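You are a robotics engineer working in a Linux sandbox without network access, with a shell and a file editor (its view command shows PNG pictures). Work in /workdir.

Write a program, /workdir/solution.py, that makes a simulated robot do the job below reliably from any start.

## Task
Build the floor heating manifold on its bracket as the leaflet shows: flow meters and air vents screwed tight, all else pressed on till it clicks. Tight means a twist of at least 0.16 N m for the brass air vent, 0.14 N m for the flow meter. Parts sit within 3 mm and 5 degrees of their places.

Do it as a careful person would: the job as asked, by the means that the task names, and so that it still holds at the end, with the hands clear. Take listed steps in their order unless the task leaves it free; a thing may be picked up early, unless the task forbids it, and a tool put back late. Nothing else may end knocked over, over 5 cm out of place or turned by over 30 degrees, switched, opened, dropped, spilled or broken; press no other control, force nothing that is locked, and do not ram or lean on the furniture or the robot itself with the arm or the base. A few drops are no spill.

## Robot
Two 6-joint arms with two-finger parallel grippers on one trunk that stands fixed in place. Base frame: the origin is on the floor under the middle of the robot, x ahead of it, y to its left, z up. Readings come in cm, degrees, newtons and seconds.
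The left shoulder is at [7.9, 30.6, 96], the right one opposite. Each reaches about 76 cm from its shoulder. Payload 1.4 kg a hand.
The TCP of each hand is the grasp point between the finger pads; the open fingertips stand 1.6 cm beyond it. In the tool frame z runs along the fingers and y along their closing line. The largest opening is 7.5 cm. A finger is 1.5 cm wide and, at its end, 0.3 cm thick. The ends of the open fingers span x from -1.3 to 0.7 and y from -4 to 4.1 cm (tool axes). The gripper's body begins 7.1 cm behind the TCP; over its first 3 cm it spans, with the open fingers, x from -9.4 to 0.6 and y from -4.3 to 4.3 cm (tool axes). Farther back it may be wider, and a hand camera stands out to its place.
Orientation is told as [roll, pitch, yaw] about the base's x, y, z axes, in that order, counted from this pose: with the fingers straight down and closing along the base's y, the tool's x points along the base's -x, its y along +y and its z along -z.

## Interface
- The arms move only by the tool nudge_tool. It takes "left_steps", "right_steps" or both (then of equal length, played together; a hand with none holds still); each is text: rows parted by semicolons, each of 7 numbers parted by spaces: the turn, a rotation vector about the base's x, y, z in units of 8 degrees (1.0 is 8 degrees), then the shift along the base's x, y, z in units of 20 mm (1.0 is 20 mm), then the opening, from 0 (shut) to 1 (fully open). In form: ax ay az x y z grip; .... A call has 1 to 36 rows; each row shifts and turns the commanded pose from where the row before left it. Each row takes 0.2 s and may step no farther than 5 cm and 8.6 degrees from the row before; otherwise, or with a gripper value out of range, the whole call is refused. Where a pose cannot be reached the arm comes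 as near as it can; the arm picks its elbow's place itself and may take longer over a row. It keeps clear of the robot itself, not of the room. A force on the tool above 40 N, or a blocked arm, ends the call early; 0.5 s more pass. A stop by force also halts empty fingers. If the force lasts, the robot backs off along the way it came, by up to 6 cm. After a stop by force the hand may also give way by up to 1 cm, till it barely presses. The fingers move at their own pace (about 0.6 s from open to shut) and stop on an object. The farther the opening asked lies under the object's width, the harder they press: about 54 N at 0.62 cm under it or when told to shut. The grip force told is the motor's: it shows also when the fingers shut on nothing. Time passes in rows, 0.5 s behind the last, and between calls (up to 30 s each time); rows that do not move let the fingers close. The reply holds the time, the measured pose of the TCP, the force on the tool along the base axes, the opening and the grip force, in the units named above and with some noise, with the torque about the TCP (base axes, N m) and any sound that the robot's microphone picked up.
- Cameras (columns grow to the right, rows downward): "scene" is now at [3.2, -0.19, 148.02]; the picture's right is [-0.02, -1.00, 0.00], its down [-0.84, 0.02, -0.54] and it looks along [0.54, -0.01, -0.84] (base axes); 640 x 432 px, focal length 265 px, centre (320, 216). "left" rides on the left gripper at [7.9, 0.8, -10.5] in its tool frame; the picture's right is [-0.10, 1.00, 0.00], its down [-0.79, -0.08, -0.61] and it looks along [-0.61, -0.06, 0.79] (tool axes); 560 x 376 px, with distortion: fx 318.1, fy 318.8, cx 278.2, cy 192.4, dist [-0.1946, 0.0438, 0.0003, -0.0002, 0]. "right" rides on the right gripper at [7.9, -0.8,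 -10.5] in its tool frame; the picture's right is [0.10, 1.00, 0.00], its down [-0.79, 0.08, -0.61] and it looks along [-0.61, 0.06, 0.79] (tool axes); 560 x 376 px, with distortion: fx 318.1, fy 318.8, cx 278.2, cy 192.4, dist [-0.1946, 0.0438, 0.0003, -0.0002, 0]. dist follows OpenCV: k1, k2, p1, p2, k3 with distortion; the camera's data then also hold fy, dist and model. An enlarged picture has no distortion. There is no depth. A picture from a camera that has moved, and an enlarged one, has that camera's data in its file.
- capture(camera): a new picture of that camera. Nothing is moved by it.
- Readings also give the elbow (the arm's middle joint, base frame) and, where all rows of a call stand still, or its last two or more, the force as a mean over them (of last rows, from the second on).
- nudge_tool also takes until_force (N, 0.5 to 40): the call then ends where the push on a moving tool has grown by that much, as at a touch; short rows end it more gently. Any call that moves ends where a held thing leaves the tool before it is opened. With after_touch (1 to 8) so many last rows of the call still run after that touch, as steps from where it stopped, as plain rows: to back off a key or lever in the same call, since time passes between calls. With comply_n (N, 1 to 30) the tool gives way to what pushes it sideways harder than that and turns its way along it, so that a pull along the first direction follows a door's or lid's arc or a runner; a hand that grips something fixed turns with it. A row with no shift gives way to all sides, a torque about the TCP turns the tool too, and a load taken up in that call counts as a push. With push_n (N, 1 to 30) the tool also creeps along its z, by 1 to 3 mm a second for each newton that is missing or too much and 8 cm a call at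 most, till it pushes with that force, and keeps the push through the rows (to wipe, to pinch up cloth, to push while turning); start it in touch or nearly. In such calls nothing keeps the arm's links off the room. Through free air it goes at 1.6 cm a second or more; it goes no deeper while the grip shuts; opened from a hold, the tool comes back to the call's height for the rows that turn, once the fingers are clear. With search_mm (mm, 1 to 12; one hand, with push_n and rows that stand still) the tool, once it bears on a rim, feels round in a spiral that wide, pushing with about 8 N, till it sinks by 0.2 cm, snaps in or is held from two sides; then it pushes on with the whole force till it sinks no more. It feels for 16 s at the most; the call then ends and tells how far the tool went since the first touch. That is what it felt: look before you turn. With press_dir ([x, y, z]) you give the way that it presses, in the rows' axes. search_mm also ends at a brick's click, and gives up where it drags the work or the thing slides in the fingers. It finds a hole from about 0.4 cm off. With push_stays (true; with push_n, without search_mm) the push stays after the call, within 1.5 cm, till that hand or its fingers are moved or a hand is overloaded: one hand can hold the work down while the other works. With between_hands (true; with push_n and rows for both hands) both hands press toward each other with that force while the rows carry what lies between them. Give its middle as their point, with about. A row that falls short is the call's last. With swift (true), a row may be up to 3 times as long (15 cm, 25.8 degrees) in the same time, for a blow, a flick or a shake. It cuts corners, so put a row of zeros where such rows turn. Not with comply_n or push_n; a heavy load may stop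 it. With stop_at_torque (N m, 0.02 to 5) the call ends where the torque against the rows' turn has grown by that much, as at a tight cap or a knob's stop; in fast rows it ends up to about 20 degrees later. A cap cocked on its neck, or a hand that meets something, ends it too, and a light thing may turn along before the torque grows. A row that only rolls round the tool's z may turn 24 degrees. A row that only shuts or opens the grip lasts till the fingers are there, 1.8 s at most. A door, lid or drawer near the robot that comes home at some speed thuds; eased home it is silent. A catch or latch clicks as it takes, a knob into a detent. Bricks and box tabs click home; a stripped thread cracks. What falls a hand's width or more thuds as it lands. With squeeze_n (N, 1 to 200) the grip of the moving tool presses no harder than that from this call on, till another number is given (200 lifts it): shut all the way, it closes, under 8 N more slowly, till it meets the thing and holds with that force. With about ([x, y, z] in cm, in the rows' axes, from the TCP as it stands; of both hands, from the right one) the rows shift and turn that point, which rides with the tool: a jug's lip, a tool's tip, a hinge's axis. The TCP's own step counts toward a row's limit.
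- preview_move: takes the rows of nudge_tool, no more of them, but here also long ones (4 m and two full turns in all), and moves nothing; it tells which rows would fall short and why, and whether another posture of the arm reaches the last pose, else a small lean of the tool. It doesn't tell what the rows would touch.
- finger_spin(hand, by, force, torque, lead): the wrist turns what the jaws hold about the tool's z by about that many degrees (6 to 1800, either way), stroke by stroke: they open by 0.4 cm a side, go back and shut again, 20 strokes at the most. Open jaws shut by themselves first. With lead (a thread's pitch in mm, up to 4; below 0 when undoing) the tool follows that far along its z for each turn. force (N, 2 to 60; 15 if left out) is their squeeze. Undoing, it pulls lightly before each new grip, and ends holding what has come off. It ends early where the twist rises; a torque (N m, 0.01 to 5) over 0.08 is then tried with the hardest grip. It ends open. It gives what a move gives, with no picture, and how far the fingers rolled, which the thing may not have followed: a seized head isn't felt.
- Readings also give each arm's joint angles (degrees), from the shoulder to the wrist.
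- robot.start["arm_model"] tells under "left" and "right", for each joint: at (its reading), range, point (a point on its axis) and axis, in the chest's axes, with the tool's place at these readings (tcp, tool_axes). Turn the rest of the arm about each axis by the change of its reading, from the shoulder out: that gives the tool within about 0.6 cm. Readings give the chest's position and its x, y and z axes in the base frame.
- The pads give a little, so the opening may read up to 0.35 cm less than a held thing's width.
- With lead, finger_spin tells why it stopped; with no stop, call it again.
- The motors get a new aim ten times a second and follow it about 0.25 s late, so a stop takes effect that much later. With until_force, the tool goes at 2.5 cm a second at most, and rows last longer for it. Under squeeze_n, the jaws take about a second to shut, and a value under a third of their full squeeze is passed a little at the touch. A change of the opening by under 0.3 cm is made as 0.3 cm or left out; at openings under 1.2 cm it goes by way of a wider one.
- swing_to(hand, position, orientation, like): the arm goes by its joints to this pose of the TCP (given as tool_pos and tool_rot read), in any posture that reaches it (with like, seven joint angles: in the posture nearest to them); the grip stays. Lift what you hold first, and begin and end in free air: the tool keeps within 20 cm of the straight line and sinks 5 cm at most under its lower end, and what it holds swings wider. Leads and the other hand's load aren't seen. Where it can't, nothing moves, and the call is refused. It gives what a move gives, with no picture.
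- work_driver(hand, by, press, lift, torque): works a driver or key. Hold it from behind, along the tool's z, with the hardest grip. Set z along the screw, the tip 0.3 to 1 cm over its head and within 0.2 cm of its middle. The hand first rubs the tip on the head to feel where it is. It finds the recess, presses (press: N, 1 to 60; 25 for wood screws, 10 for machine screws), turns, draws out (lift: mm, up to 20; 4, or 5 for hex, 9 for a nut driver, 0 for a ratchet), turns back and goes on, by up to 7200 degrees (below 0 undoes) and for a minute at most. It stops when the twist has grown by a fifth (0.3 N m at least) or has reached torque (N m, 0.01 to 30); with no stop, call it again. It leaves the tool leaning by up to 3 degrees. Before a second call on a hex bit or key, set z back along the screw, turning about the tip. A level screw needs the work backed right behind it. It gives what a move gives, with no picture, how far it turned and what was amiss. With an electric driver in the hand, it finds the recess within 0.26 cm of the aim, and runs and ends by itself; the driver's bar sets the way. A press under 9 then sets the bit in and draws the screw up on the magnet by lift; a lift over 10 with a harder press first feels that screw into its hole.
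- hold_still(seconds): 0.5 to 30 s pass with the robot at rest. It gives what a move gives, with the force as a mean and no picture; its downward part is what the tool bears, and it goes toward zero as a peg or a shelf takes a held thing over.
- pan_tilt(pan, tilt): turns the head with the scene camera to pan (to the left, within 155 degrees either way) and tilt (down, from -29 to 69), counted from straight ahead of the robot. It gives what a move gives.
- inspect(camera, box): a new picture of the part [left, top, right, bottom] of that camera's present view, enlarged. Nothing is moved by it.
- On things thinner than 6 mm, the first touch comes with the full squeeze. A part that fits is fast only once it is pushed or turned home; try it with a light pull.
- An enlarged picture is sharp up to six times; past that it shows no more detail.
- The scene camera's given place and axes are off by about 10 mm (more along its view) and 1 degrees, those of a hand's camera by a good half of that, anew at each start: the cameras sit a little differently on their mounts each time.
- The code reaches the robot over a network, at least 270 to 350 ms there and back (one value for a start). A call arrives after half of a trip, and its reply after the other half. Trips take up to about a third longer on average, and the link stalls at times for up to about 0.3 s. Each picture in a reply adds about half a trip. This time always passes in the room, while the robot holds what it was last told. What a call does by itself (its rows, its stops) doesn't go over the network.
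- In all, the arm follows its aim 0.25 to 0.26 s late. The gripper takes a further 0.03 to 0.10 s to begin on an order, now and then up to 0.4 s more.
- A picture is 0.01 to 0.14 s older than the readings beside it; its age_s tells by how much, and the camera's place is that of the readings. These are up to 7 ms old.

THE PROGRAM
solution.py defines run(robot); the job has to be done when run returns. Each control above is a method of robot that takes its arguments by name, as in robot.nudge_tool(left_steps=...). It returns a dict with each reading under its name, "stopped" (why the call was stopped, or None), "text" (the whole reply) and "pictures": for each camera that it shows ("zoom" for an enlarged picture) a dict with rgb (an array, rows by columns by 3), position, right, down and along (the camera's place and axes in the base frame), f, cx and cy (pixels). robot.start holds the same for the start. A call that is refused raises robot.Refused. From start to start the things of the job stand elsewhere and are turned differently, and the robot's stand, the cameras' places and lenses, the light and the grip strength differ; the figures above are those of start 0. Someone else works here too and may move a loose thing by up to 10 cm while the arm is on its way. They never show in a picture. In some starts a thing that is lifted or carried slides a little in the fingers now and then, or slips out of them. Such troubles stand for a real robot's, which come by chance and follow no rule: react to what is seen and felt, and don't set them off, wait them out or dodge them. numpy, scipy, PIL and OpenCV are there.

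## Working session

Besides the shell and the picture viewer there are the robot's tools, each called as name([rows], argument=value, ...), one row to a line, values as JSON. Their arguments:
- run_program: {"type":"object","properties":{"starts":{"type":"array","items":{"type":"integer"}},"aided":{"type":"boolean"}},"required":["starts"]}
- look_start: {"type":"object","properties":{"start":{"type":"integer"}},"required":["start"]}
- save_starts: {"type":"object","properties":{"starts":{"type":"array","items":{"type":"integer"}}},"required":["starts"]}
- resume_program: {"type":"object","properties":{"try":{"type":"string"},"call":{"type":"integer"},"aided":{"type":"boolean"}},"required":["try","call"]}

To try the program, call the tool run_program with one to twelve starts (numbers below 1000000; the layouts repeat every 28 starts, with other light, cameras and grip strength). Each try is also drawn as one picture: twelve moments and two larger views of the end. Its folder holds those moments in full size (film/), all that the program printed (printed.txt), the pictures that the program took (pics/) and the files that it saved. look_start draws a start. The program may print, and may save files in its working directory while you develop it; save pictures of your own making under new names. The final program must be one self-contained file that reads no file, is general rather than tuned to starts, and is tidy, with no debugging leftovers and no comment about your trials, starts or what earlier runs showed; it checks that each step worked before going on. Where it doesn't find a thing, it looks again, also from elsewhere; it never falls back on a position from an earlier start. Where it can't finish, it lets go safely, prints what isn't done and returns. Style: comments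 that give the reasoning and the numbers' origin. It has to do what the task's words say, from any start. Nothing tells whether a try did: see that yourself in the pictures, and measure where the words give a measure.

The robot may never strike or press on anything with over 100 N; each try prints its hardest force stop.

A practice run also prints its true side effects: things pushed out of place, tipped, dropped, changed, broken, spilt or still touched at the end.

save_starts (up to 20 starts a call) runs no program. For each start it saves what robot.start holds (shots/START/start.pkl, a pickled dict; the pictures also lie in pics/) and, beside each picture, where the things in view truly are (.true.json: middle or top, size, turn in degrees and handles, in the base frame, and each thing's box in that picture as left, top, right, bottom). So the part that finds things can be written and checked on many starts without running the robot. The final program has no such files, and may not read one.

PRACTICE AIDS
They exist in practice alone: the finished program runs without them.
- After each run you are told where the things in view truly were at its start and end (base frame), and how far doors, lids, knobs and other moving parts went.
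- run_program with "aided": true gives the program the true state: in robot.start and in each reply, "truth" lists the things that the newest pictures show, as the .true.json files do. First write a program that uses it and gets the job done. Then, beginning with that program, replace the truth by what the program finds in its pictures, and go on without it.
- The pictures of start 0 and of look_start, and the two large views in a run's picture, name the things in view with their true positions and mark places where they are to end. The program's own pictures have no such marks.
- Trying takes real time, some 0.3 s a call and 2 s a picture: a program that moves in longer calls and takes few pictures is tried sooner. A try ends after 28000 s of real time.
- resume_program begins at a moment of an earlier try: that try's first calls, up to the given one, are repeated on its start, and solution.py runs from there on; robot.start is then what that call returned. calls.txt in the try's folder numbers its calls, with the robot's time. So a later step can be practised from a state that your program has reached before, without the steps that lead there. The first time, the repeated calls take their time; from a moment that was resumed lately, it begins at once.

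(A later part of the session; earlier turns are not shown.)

```bash
cd /workdir; cat src/60_fitter.py src/70_job.py
```

```text
# ---------------------------------------------------------------- taking a part and bringing it to its place

# Heights of a part's foot over its seat: from clear up it is free of everything, at rim it stands if it misses
# its hole, and at loose it lies in the hole before it is pressed or screwed home. Then its weight in N.
Fitting = namedtuple('Fitting', 'clear rim loose weight', defaults=[0.0])
FITTINGS = {
    'blue bar': Fitting(2.2, 2.2, 0.2, 5.5),
    'red bar': Fitting(2.2, 2.2, 0.2, 5.5),
    'flow meter': Fitting(0.8, 0.8, 0.53),
    'air vent': Fitting(0.8, 0.8, 0.53),
    'collar': Fitting(5.2, 3.8, 0.0),
    'valve head': Fitting(1.15, 1.15, 0.3),
    'blue thermometer': Fitting(2.0, 2.0, 0.4),
    'red thermometer': Fitting(2.0, 2.0, 0.4),
}
THREADED = {'flow meter': GRIPS['flow meter'][:1], 'air vent': GRIPS['air vent']}   # with the grips to turn them by
THREAD = 1080                                   # degrees from loose to home
STANDOFF = pose([0, 0, -5.5])                   # from here, back along the fingers, the hand first looks at a part
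WRIST_TORQUE = 4.0                              # N m; much more, and the wrist lags so far that it counts as blocked

Plan = namedtuple('Plan', 'merit arm thing grip tilt take_azimuth set_azimuth end_azimuth')
Stroke = namedtuple('Stroke', 'merit arm grip tilt first last')


def sweep_from(comfort, start):
    """The azimuth up to which the hand can turn clockwise from AZIMUTHS[start], by 120 degrees at most."""
    end = start
    while end > max(0, start - 16) and comfort[end - 1] > 0.2:
        end -= 1
    return AZIMUTHS[end]


class Fitter(Cell):
    """The skills that the job is made of."""

    def plan(self, things, seat):
        """The most comfortable way to bring one of these like things to the seat; None if there is none."""
        name, plans = things[0].name, []
        for arm, grip in product(self.arms.values(), GRIPS[name]):
            sets = comforts(arm, seat, grip, FITTINGS[name].clear + 1.0, self.obstacles() + [Thing(name, seat)])
            for thing in things if sets.any() else ():
                takes = comforts(arm, thing.pose, grip, 2.5, self.obstacles(), TILTS[sets.any(1)])
                puts = sets
                if thing.shape.large():         # a bar must keep its heading in the hand
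                    takes = puts = np.minimum(takes, sets)
                # Among equals, take the middle of what is possible; to start a thread, leave room to turn.
                takes, puts = (c + 0.2 * cv2.GaussianBlur(c, (0, 0), 1.5) * (c > 0) for c in (takes, puts))
                for tilt, take, put, comfort in zip(TILTS, takes, puts, sets):
                    ends = np.array([sweep_from(comfort, k) for k in range(len(AZIMUTHS))])
                    put = put * (0.6 + 0.4 * np.minimum((AZIMUTHS - ends) / 75, 1) if name in THREADED else 1)
                    if take.any() and put.any():
                        plans.append(Plan(min(take.max(), put.max()) - 0.004 * abs(tilt - 40), arm, thing, grip, tilt,
                                          AZIMUTHS[take.argmax()], AZIMUTHS[put.argmax()], ends[put.argmax()]))
        return max(plans, key=lambda plan: plan.merit, default=None)

    def settle(self, arm, goal, point, within=0.15):
        """Goes straight to the goal; each move scatters by a millimetre, so it tries till this point is near enough."""
        for _ in range(4):
            arm.move(arm.straight(goal, 0.8))
            miss = carry(arm.here(), point) - carry(goal, point)
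            if max(norm(miss[:2]), abs(miss[2])) < within:
                break

    def grasp(self, arm, thing, grip):
        arm.hand(0, grip.squeeze)
        self.note('  width', arm.width())
        if not -0.5 < arm.width() - grip.width < 0.25:
            raise Trouble('the fingers shut to %.1f cm on the %s' % (arm.width(), thing.name))

    def take(self, plan):
        arm, thing, grip = plan.arm, plan.thing, plan.grip

        def at():
            return grip_pose(thing.pose, grip, plan.take_azimuth, plan.tilt)

        self.make_way_for(arm)
        arm.opening, arm.squeeze = grip.width + SPARE, 200
        self.travel(arm, at() @ STANDOFF)
        view, q = arm.look()
        if not (self.locate_thing(arm, view, q, thing, 0.4) or self.locate_thing(arm, view, q, thing, 1.2)):
            raise Trouble('the %s is not where it was' % thing.name)
        arm.move(arm.straight(lifted(at(), 1.0), 1.5), rest=3)
        if not self.locate_thing(arm, *arm.look(), thing, 0.2):
            raise Trouble('the %s is not where it was' % thing.name)
        self.settle(arm, at(), TOE)
        hold = inv(arm.here()) @ thing.pose
        self.grasp(arm, thing, grip)
        hold[1, 3] -= carry(hold, [0, 0, grip.toe])[1]          # the fingers have centred it
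        arm.held, arm.hold = thing, hold
        self.locate_held(arm, *arm.look(), [0.2, 0.05, 0.2, 1, 2, 1])
        arm.load = FITTINGS[thing.name].weight
        arm.move(arm.straight(lifted(arm.here(), 2.5), 1.0), rest=0)

    def align(self, arm, seat, height):
        """Brings the held part over its seat, and looks till both the part and the hand are where they should be."""
        for _ in range(4):
            self.settle(arm, lifted(seat, height) @ inv(arm.hold), arm.hold[:3, 3])
            view, q = arm.look()
            self.locate_held(arm, view, q, [0.15, 0.05, 0.15, 1, 3, 1])
            self.locate_hand(arm, view, q)
            off = gap(arm.here() @ arm.hold, lifted(seat, height))
            self.note('  off', off)
            if norm(off[:2]) < 0.15 and abs(off[2]) < 0.3 and norm(off[3:5]) < 1.2:
                break

    def lower(self, arm, seat, height):
        arm.follow(arm.straight(lifted(seat, height) @ inv(arm.hold), 0.4))

    def gauge(self, arm, seat):
        """How far the held part is off its seat, while it touches there."""
        view, q = arm.look()
        self.locate_held(arm, view, q, [0.1, 0.05, 0.1, 1, 2, 1])
        seen = self.see_hand(arm, view, q, give=0.2)
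        off = gap((seen[0] if seen else arm.here()) @ arm.hold, seat)
        self.note('  gauge', off, 'by joints', gap(arm.here() @ arm.hold, seat)[:3], arm.force())
        return off

    def enter(self, arm, seat):
        """Lowers the held part into its hole. Where it stands on the rim, it is lifted and aimed anew."""
        fitting = FITTINGS[arm.held.name]
        self.travel(arm, lifted(seat, fitting.clear + 1.2) @ inv(arm.hold))
        if fitting.clear > fitting.rim + 0.2:
            self.align(arm, seat, fitting.clear + 0.5)
        for _ in range(6):
            self.align(arm, seat, fitting.rim + 0.45)
            self.lower(arm, seat, max(fitting.rim - 0.9, fitting.loose - 0.2))
            if self.gauge(arm, seat)[2] < max(fitting.rim - 0.5, (fitting.rim + fitting.loose) / 2):
                self.lower(arm, seat, fitting.loose - 0.1)
                return
        raise Trouble('the %s does not go in' % arm.held.name)

    def push_for(self, arm, down):
        """A push with this downward part, leant along the fingers as far as the weak wrist needs."""
        lever = arm.chain.forward(arm.goal)[:3, 2] * 0.21       # from the wrist's pitch joint to the fingertips, m
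        ahead = max(0.0, (down * norm(lever[:2]) - WRIST_TORQUE) / -lever[2])
        return np.r_[ahead * unit(lever[:2]), -down]

    def press(self, arm, seat):
        """Pushes the held part harder and harder till it clicks, but stays under the robot's force stop of 40 N."""
        arm.load, home = 0.0, arm.within_reach(lifted(seat, FITTINGS[arm.held.name].loose - 0.1) @ inv(arm.hold))
        for force in range(0, 45, 5):
            arm.follow([home], push=self.push_for(arm, force))
            self.note('  push', force, gap(arm.here() @ arm.hold, seat)[:3], arm.force(), arm.heard)
            if 'snap' in arm.heard or 'click' in arm.heard or norm(arm.force()) > 33:
                break
        arm.follow([home])
        if not ('snap' in arm.heard or 'click' in arm.heard):
            raise Trouble('the %s does not click' % arm.held.name)

    def release(self, arm, grip):
        arm.held, arm.load = None, 0.0
        arm.hand(grip.width + SPARE)
        arm.move(arm.straight(lifted(arm.pose_at(arm.goal), 0.8), 1.0), rest=0)
        arm.move(arm.straight(arm.pose_at(arm.goal) @ STANDOFF), rest=3)

    def inspect(self, arm, thing):
        """From the standoff, how far a thing at the bracket is off its noted pose."""
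        view, q = arm.look()
        self.locate_hand(arm, view, q)
        T = arm.pose_at(q)
        seen, fit = refit(view, T @ arm.mount, thing.shape, thing.pose, [0.1, 0.1, 0.3, 0.5, 0.5, 0], self.covers(arm, T, thing))
        self.note('  inspect', thing.name, fit.support, fit.count, fit.x)
        if fit.support < 0.4:
            raise Trouble('the %s is not in its place' % thing.name)
        return gap(seen, thing.pose)

    # ---- threads: the wrist cannot roll about an upright axis this far out, so the whole hand swings round the part

    def arc(self, arm, foot, grip, tilt, first, last):
        return [arm.within_reach(grip_pose(foot, grip, azimuth, tilt))
                for azimuth in np.linspace(first, last, int(abs(last - first) / 8) + 2)[1:]]

    def best_stroke(self, thing, foot, handy):
        """The grip that allows the widest swing; the arm that is already there counts a little more."""
        strokes = []
        for arm, grip in product(self.arms.values(), THREADED[thing.name]):
            for tilt, comfort in zip(TILTS, comforts(arm, foot, grip, 0.8, self.obstacles(), looking=False)):
                for k in np.flatnonzero(comfort > 0.2):
                    last = sweep_from(comfort, k)
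                    least = comfort[(AZIMUTHS >= last) & (AZIMUTHS <= AZIMUTHS[k])].min()
                    merit = (AZIMUTHS[k] - last) * (1 + least) * (1.2 if arm is handy else 1) - 0.3 * abs(tilt - 45)
                    strokes.append(Stroke(merit, arm, grip, tilt, AZIMUTHS[k], last))
        stroke = max(strokes, key=lambda stroke: stroke.merit, default=None)
        if not stroke or stroke.first - stroke.last < 20:
            raise Trouble('no hand can turn the %s' % thing.name)
        return stroke

    def screw(self, thing, seat, handy):
        """Turns a started thread home. The squeeze is chosen so that the pads slip at about 0.35 N m: twice what
        is asked, and still gentle. Gives the arm that did it."""
        foot = lifted(seat, FITTINGS[thing.name].loose / 2)
        _, arm, grip, tilt, first, last = self.best_stroke(thing, foot, handy)
        self.note('  stroke', arm.side, grip, tilt, first, last)
        self.make_way_for(arm)
        arm.opening = grip.width + SPARE
        middle = (first + last) / 2
        self.travel(arm, grip_pose(foot, grip, middle, tilt) @ STANDOFF)
        self.locate_hand(arm, *arm.look())
        arm.move(arm.straight(grip_pose(lifted(foot, 0.8), grip, middle, tilt), 1.5))
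        self.locate_hand(arm, *arm.look())
        arm.move(self.arc(arm, lifted(foot, 0.8), grip, tilt, middle, first))
        self.locate_hand(arm, *arm.look())
        twists = []
        while len(twists) * (first - last) < 1.5 * THREAD + 240:
            self.settle(arm, grip_pose(foot, grip, first, tilt), TOE, 0.25)
            self.grasp(arm, thing, grip)
            arm.follow(self.arc(arm, foot, grip, tilt, first, last))
            twists.append(arm.twist(seat[:3, 3]))
            arm.hand(grip.width + SPARE)
            # The joints' friction is in the reading; the lower half of all strokes so far tells how much.
            if len(twists) > 1 and min(twists[-2:]) > np.percentile(twists, 25) + 0.18:
                break
            arm.move(self.arc(arm, foot, grip, tilt, last, first), rest=0)
        else:
            self.note('  twists', np.array(twists))
            self.release(arm, grip)
            raise Trouble('the %s does not get tight' % thing.name)
        self.note('  twists', np.array(twists))
        arm.move(self.arc(arm, foot, grip, tilt, last, middle), rest=0)
        self.release(arm, grip)
        return arm


# ---------------------------------------------------------------- the job

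def steps(bracket):
    """The leaflet's steps in their order, as (part, its place in words, its seat)."""
    blue, red = (bracket @ pose(RAILS[colour]) for colour in ('blue', 'red'))
    ports = list(zip(('left', 'middle', 'right'), PORTS))
    bars = (('red', red), ('blue', blue))
    return ([('blue bar', 'front rail', blue), ('red bar', 'rear rail', red)]
            + [('flow meter', word + ' socket', red @ pose([0, y, BODY + 0.1])) for word, y in ports]
            + [('air vent', word + ' bar', bar @ pose([0, VENT_PORT, BODY + 0.1])) for word, bar in bars]
            + [('collar', word + ' meter', red @ pose([0, y, BODY + 1.3])) for word, y in ports]
            + [('valve head', word + ' boss', blue @ pose([0, y, BODY + 0.45])) for word, y in ports]
            + [(word + ' thermometer', word + ' bar', bar @ pose([0, POCKET, BODY + 0.1])) for word, bar in bars])


class Job(Fitter):
    """Builds the manifold step by step; a step that goes wrong is tried again from a fresh look at the table."""

    def prepare(self):
        for arm in self.arms.values():
            self.calibrate_mount(arm)
            self.park(arm)
        self.find_bracket()
        self.survey()
        self.find_stands()
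        self.steps = steps(self.bracket.pose)
        for side in ('right', 'left'):
            self.make_way_for(self.arms[side])
            self.calibrate(self.arms[side])

    def bring(self, plan, seat):
        """Takes a part and sets it loosely into this place; gives the seat as turned the way the part is held."""
        self.note('plan', plan.merit, plan.arm.side, plan.thing.name, plan.thing.pose[:2, 3], *plan[3:])
        self.take(plan)
        seat = seat @ flat([0, 0, 0], plan.set_azimuth - plan.take_azimuth)
        plan.arm.heard = ''
        self.enter(plan.arm, seat)
        return seat

    def stopovers(self, name, seat):
        """Free holes in which such a part can stand while it changes hands."""
        kin = [other for other in FITTINGS if other == name or FITTINGS[other] == FITTINGS[name]]
        return [place for part, _, place in self.steps if part in kin and place is not seat
                and all(norm(thing.pose[:3, 3] - place[:3, 3]) > 1 for thing in self.things)]

    def relay(self, name, seat, least):
        """Where one arm cannot well reach both a part and its seat, the part is first put within the other's reach."""
        legs = []
        for place in self.stopovers(name, seat):
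            first = self.plan(self.named(name), place)
            second = first and self.plan([Thing(name, lifted(place, FITTINGS[name].loose))], seat)
            if second and min(first.merit, second.merit) > least:
                legs.append((min(first.merit, second.merit), first, place))
        if legs:
            _, first, place = max(legs, key=lambda leg: leg[0])
            self.bring(first, place)
            self.release(first.arm, first.grip)
            first.thing.pose = lifted(place, FITTINGS[name].loose)

    def mount(self, name, seat):
        if not self.named(name):
            raise Trouble('no %s is in sight' % name)
        plan = self.plan(self.named(name), seat)
        if not plan or plan.merit < 0.15:
            self.relay(name, seat, plan.merit + 0.1 if plan else -1)
            plan = self.plan(self.named(name), seat)
        if not plan:
            raise Trouble('no hand can bring the %s to its place' % name)
        arm, thing = plan.arm, plan.thing
        turned = self.bring(plan, seat)
        if name in THREADED:
            foot = lifted(seat, FITTINGS[name].loose - 0.15)
            start = arm.pose_at(arm.goal)
            arm.follow([arm.within_reach(nudged(start, [0, 0, 0, 0, 0, angle], foot[:3, 3]))
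                        for angle in np.arange(0, plan.end_azimuth - plan.set_azimuth - 1, -7.5)])
            self.release(arm, plan.grip)
            thing.pose = lifted(seat, FITTINGS[name].loose)
            self.inspect(arm, thing)
            arm = self.screw(thing, seat, arm)
        else:
            self.press(arm, turned)
            self.release(arm, plan.grip)
        thing.pose = seat
        off = self.inspect(arm, thing)
        if norm(off[:3]) > 0.3:
            raise Trouble('the %s sits %.1f cm off its place' % (name, norm(off[:3])))
        thing.fixed = True

    def recover(self):
        for arm in self.arms.values():
            if arm.opening < 1:
                self.release(arm, Grip(0, 0, max(arm.width(), 2)))
            self.park(arm)
        self.survey()

    def build(self):
        for name, where, seat in self.steps:
            self.do_step(name, where, seat)

    def do_step(self, name, where, seat):
        for _ in range(4):
            try:
                self.mount(name, seat)
                return True
            except Trouble as trouble:
                print('%s, %s: %s' % (name, where, trouble))
                self.recover()
        return False
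```

```bash
cd /workdir; for s in 0 2 7; do echo "#### $s"; tail -14 runs/025_start$s/log.txt | cut -c1-200; tail -5 runs/025_start$s/printed.txt | cut -c1-200; done; ls runs/025_start0; ls runs | tail -12
```

```text
#### 0
RES spiral1 [0.13 0.04 0.47] [ 0.5 -0.7  0.4] [62.5, -6.5] t0 z86.3
[184 343]   held 0.7 183 [ 0.01  0.02  0.03 -0.18  0.05  0.32]
[184 343]   hand 0.43 804 [-0.08 -0.14 -0.12 -0.26 -0.09  0.25]
[184 343]   off [ 0.08 -0.27 -0.48 -0.82  0.51 -0.82]
[189 350]   held 0.69 179 [-0.01 -0.01  0.02 -0.07  0.26  0.22]
[189 350]   hand 0.4 790 [-0.13  0.07 -0.03 -0.02  0.1   0.13]
[189 350]   off [ 0.06 -0.22 -0.33 -0.55  0.56 -0.73]
[194 356]   held 0.68 194 [ 0.05  0.    0.07 -0.04  0.37  0.08]
[194 356]   hand 0.41 765 [-0.11  0.08  0.02  0.11  0.13  0.06]
[194 356]   off [ 0.05 -0.2  -0.26 -0.71  0.49 -0.57]
[199 363]   held 0.71 149 [ 0.28 -0.01  0.35  0.11 -0.03 -0.24]
[199 363]   hand 0.49 726 [ 0.05 -0.09 -0.07 -0.07 -0.01 -0.12]
[199 363]   off [-0.08  0.14 -0.54 -0.12  0.32  0.14]
   [200] SAID ['stopped in row 6 (right hand): the held thing left the tool; the commanded pose is now the measured one']
    try: _send(self,aims,rest,**o)
         ~~~~~^^^^^^^^^^^^^^^^^^^^
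  File "solution.py", line 831, in send
    raise Trouble('%s arm %s' % (self.side, self.reply['stopped']))
devns.Trouble: right arm stopped in row 6 (right hand): the held thing left the tool; the commanded pose is now the measured one
#### 2
RES spiral1 [-0.01 -0.01  0.5 ] [0.1 0.3 0.2] [62.5, -1.5] t0 z86.3
[147 267]   held 0.54 164 [-0.12  0.01 -0.04  0.04 -0.3  -0.1 ]
[147 267]   hand 0.69 666 [-0.09 -0.05 -0.26 -0.17  0.11 -0.19]
[147 267]   off [-0.01 -0.16 -0.47 -0.46 -0.04 -0.44]
[152 274]   held 0.63 153 [ 0.15 -0.    0.12  0.11 -0.68 -0.2 ]
[152 274]   hand 0.67 654 [-0.1   0.01 -0.17 -0.15  0.08 -0.13]
[152 274]   off [-0.04 -0.24 -0.6  -0.29 -0.08 -0.77]
[157 280]   held 0.62 167 [ 0.   -0.01  0.04  0.28 -0.32 -0.47]
[157 280]   hand 0.46 630 [-0.06 -0.03 -0.13 -0.19 -0.02 -0.02]
[157 280]   off [-0.02 -0.22 -0.49 -0.59 -0.1  -0.31]
[162 287]   held 0.63 160 [ 0.09 -0.01  0.11  0.31 -0.44 -0.52]
[162 287]   hand 0.69 621 [-0.06 -0.05 -0.21 -0.21  0.03 -0.17]
[162 287]   off [-0.07 -0.25 -0.61 -0.49 -0.13 -0.56]
   [166] SAID ['stopped in row 3 (right hand): the held thing left the tool; the commanded pose is now the measured one']
    try: _send(self,aims,rest,**o)
         ~~~~~^^^^^^^^^^^^^^^^^^^^
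  File "solution.py", line 831, in send
    raise Trouble('%s arm %s' % (self.side, self.reply['stopped']))
devns.Trouble: right arm stopped in row 3 (right hand): the held thing left the tool; the commanded pose is now the measured one
#### 7
[231 411]   held 0.7 160 [ 0.   -0.01  0.03 -0.04  0.42  0.05]
[231 411]   hand 0.81 685 [ 0.01  0.13  0.14  0.07 -0.02  0.08]
[231 411]   off [-0.04 -0.03 -0.1  -0.24  0.25  0.27]
[235 421]   held 0.68 140 [-0.03 -0.    0.08  0.1  -1.71 -0.17]
[235 421]   hand 0.78 790 [ 0.2  -0.22  0.11  0.17  0.07  0.  ]
[235 421]   gauge [ 0.03  0.01  0.51  1.88 -0.93  0.15] by joints [-0.09  0.19  0.39] [-4.7  -2.23  0.67]
RES tilt [ 0.02 -0.02  0.51] [ 0.1 -2.1  0.2] [62.5, -6.5] t0 z86.3
[241 429]   held 0.74 143 [-0.06  0.    0.24  0.08 -1.79 -0.12]
[241 429]   hand 0.77 813 [-0.06 -0.04 -0.24 -0.23  0.09 -0.  ]
[241 429]   off [ 0.11 -0.09 -0.61  0.34 -0.77 -0.35]
[246 436]   held 0.76 160 [ 0.01 -0.01  0.13  0.2  -1.7  -0.26]
[246 436]   hand 0.75 823 [-0.08 -0.02 -0.27 -0.23  0.14 -0.1 ]
[246 436]   off [ 0.09 -0.06 -0.57  0.57 -0.84 -0.57]
   [248] SAID ['stopped in row 3 (right hand): the held thing left the tool; the commanded pose is now the measured one']
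    try: _send(self,aims,rest,**o)
         ~~~~~^^^^^^^^^^^^^^^^^^^^
  File "solution.py", line 831, in send
    raise Trouble('%s arm %s' % (self.side, self.reply['stopped']))
devns.Trouble: right arm stopped in row 3 (right hand): the held thing left the tool; the commanded pose is now the measured one
calls.txt
ck_bars.pkl
ck_prep.pkl
film
film.png
log.txt
looks.pkl
pics
printed.txt
solution.py
018_start0
019_start0
020_start0
021_start0
022_start0
023_start0
024_start0
024_start2
024_start3
025_start0
025_start2
025_start7
```

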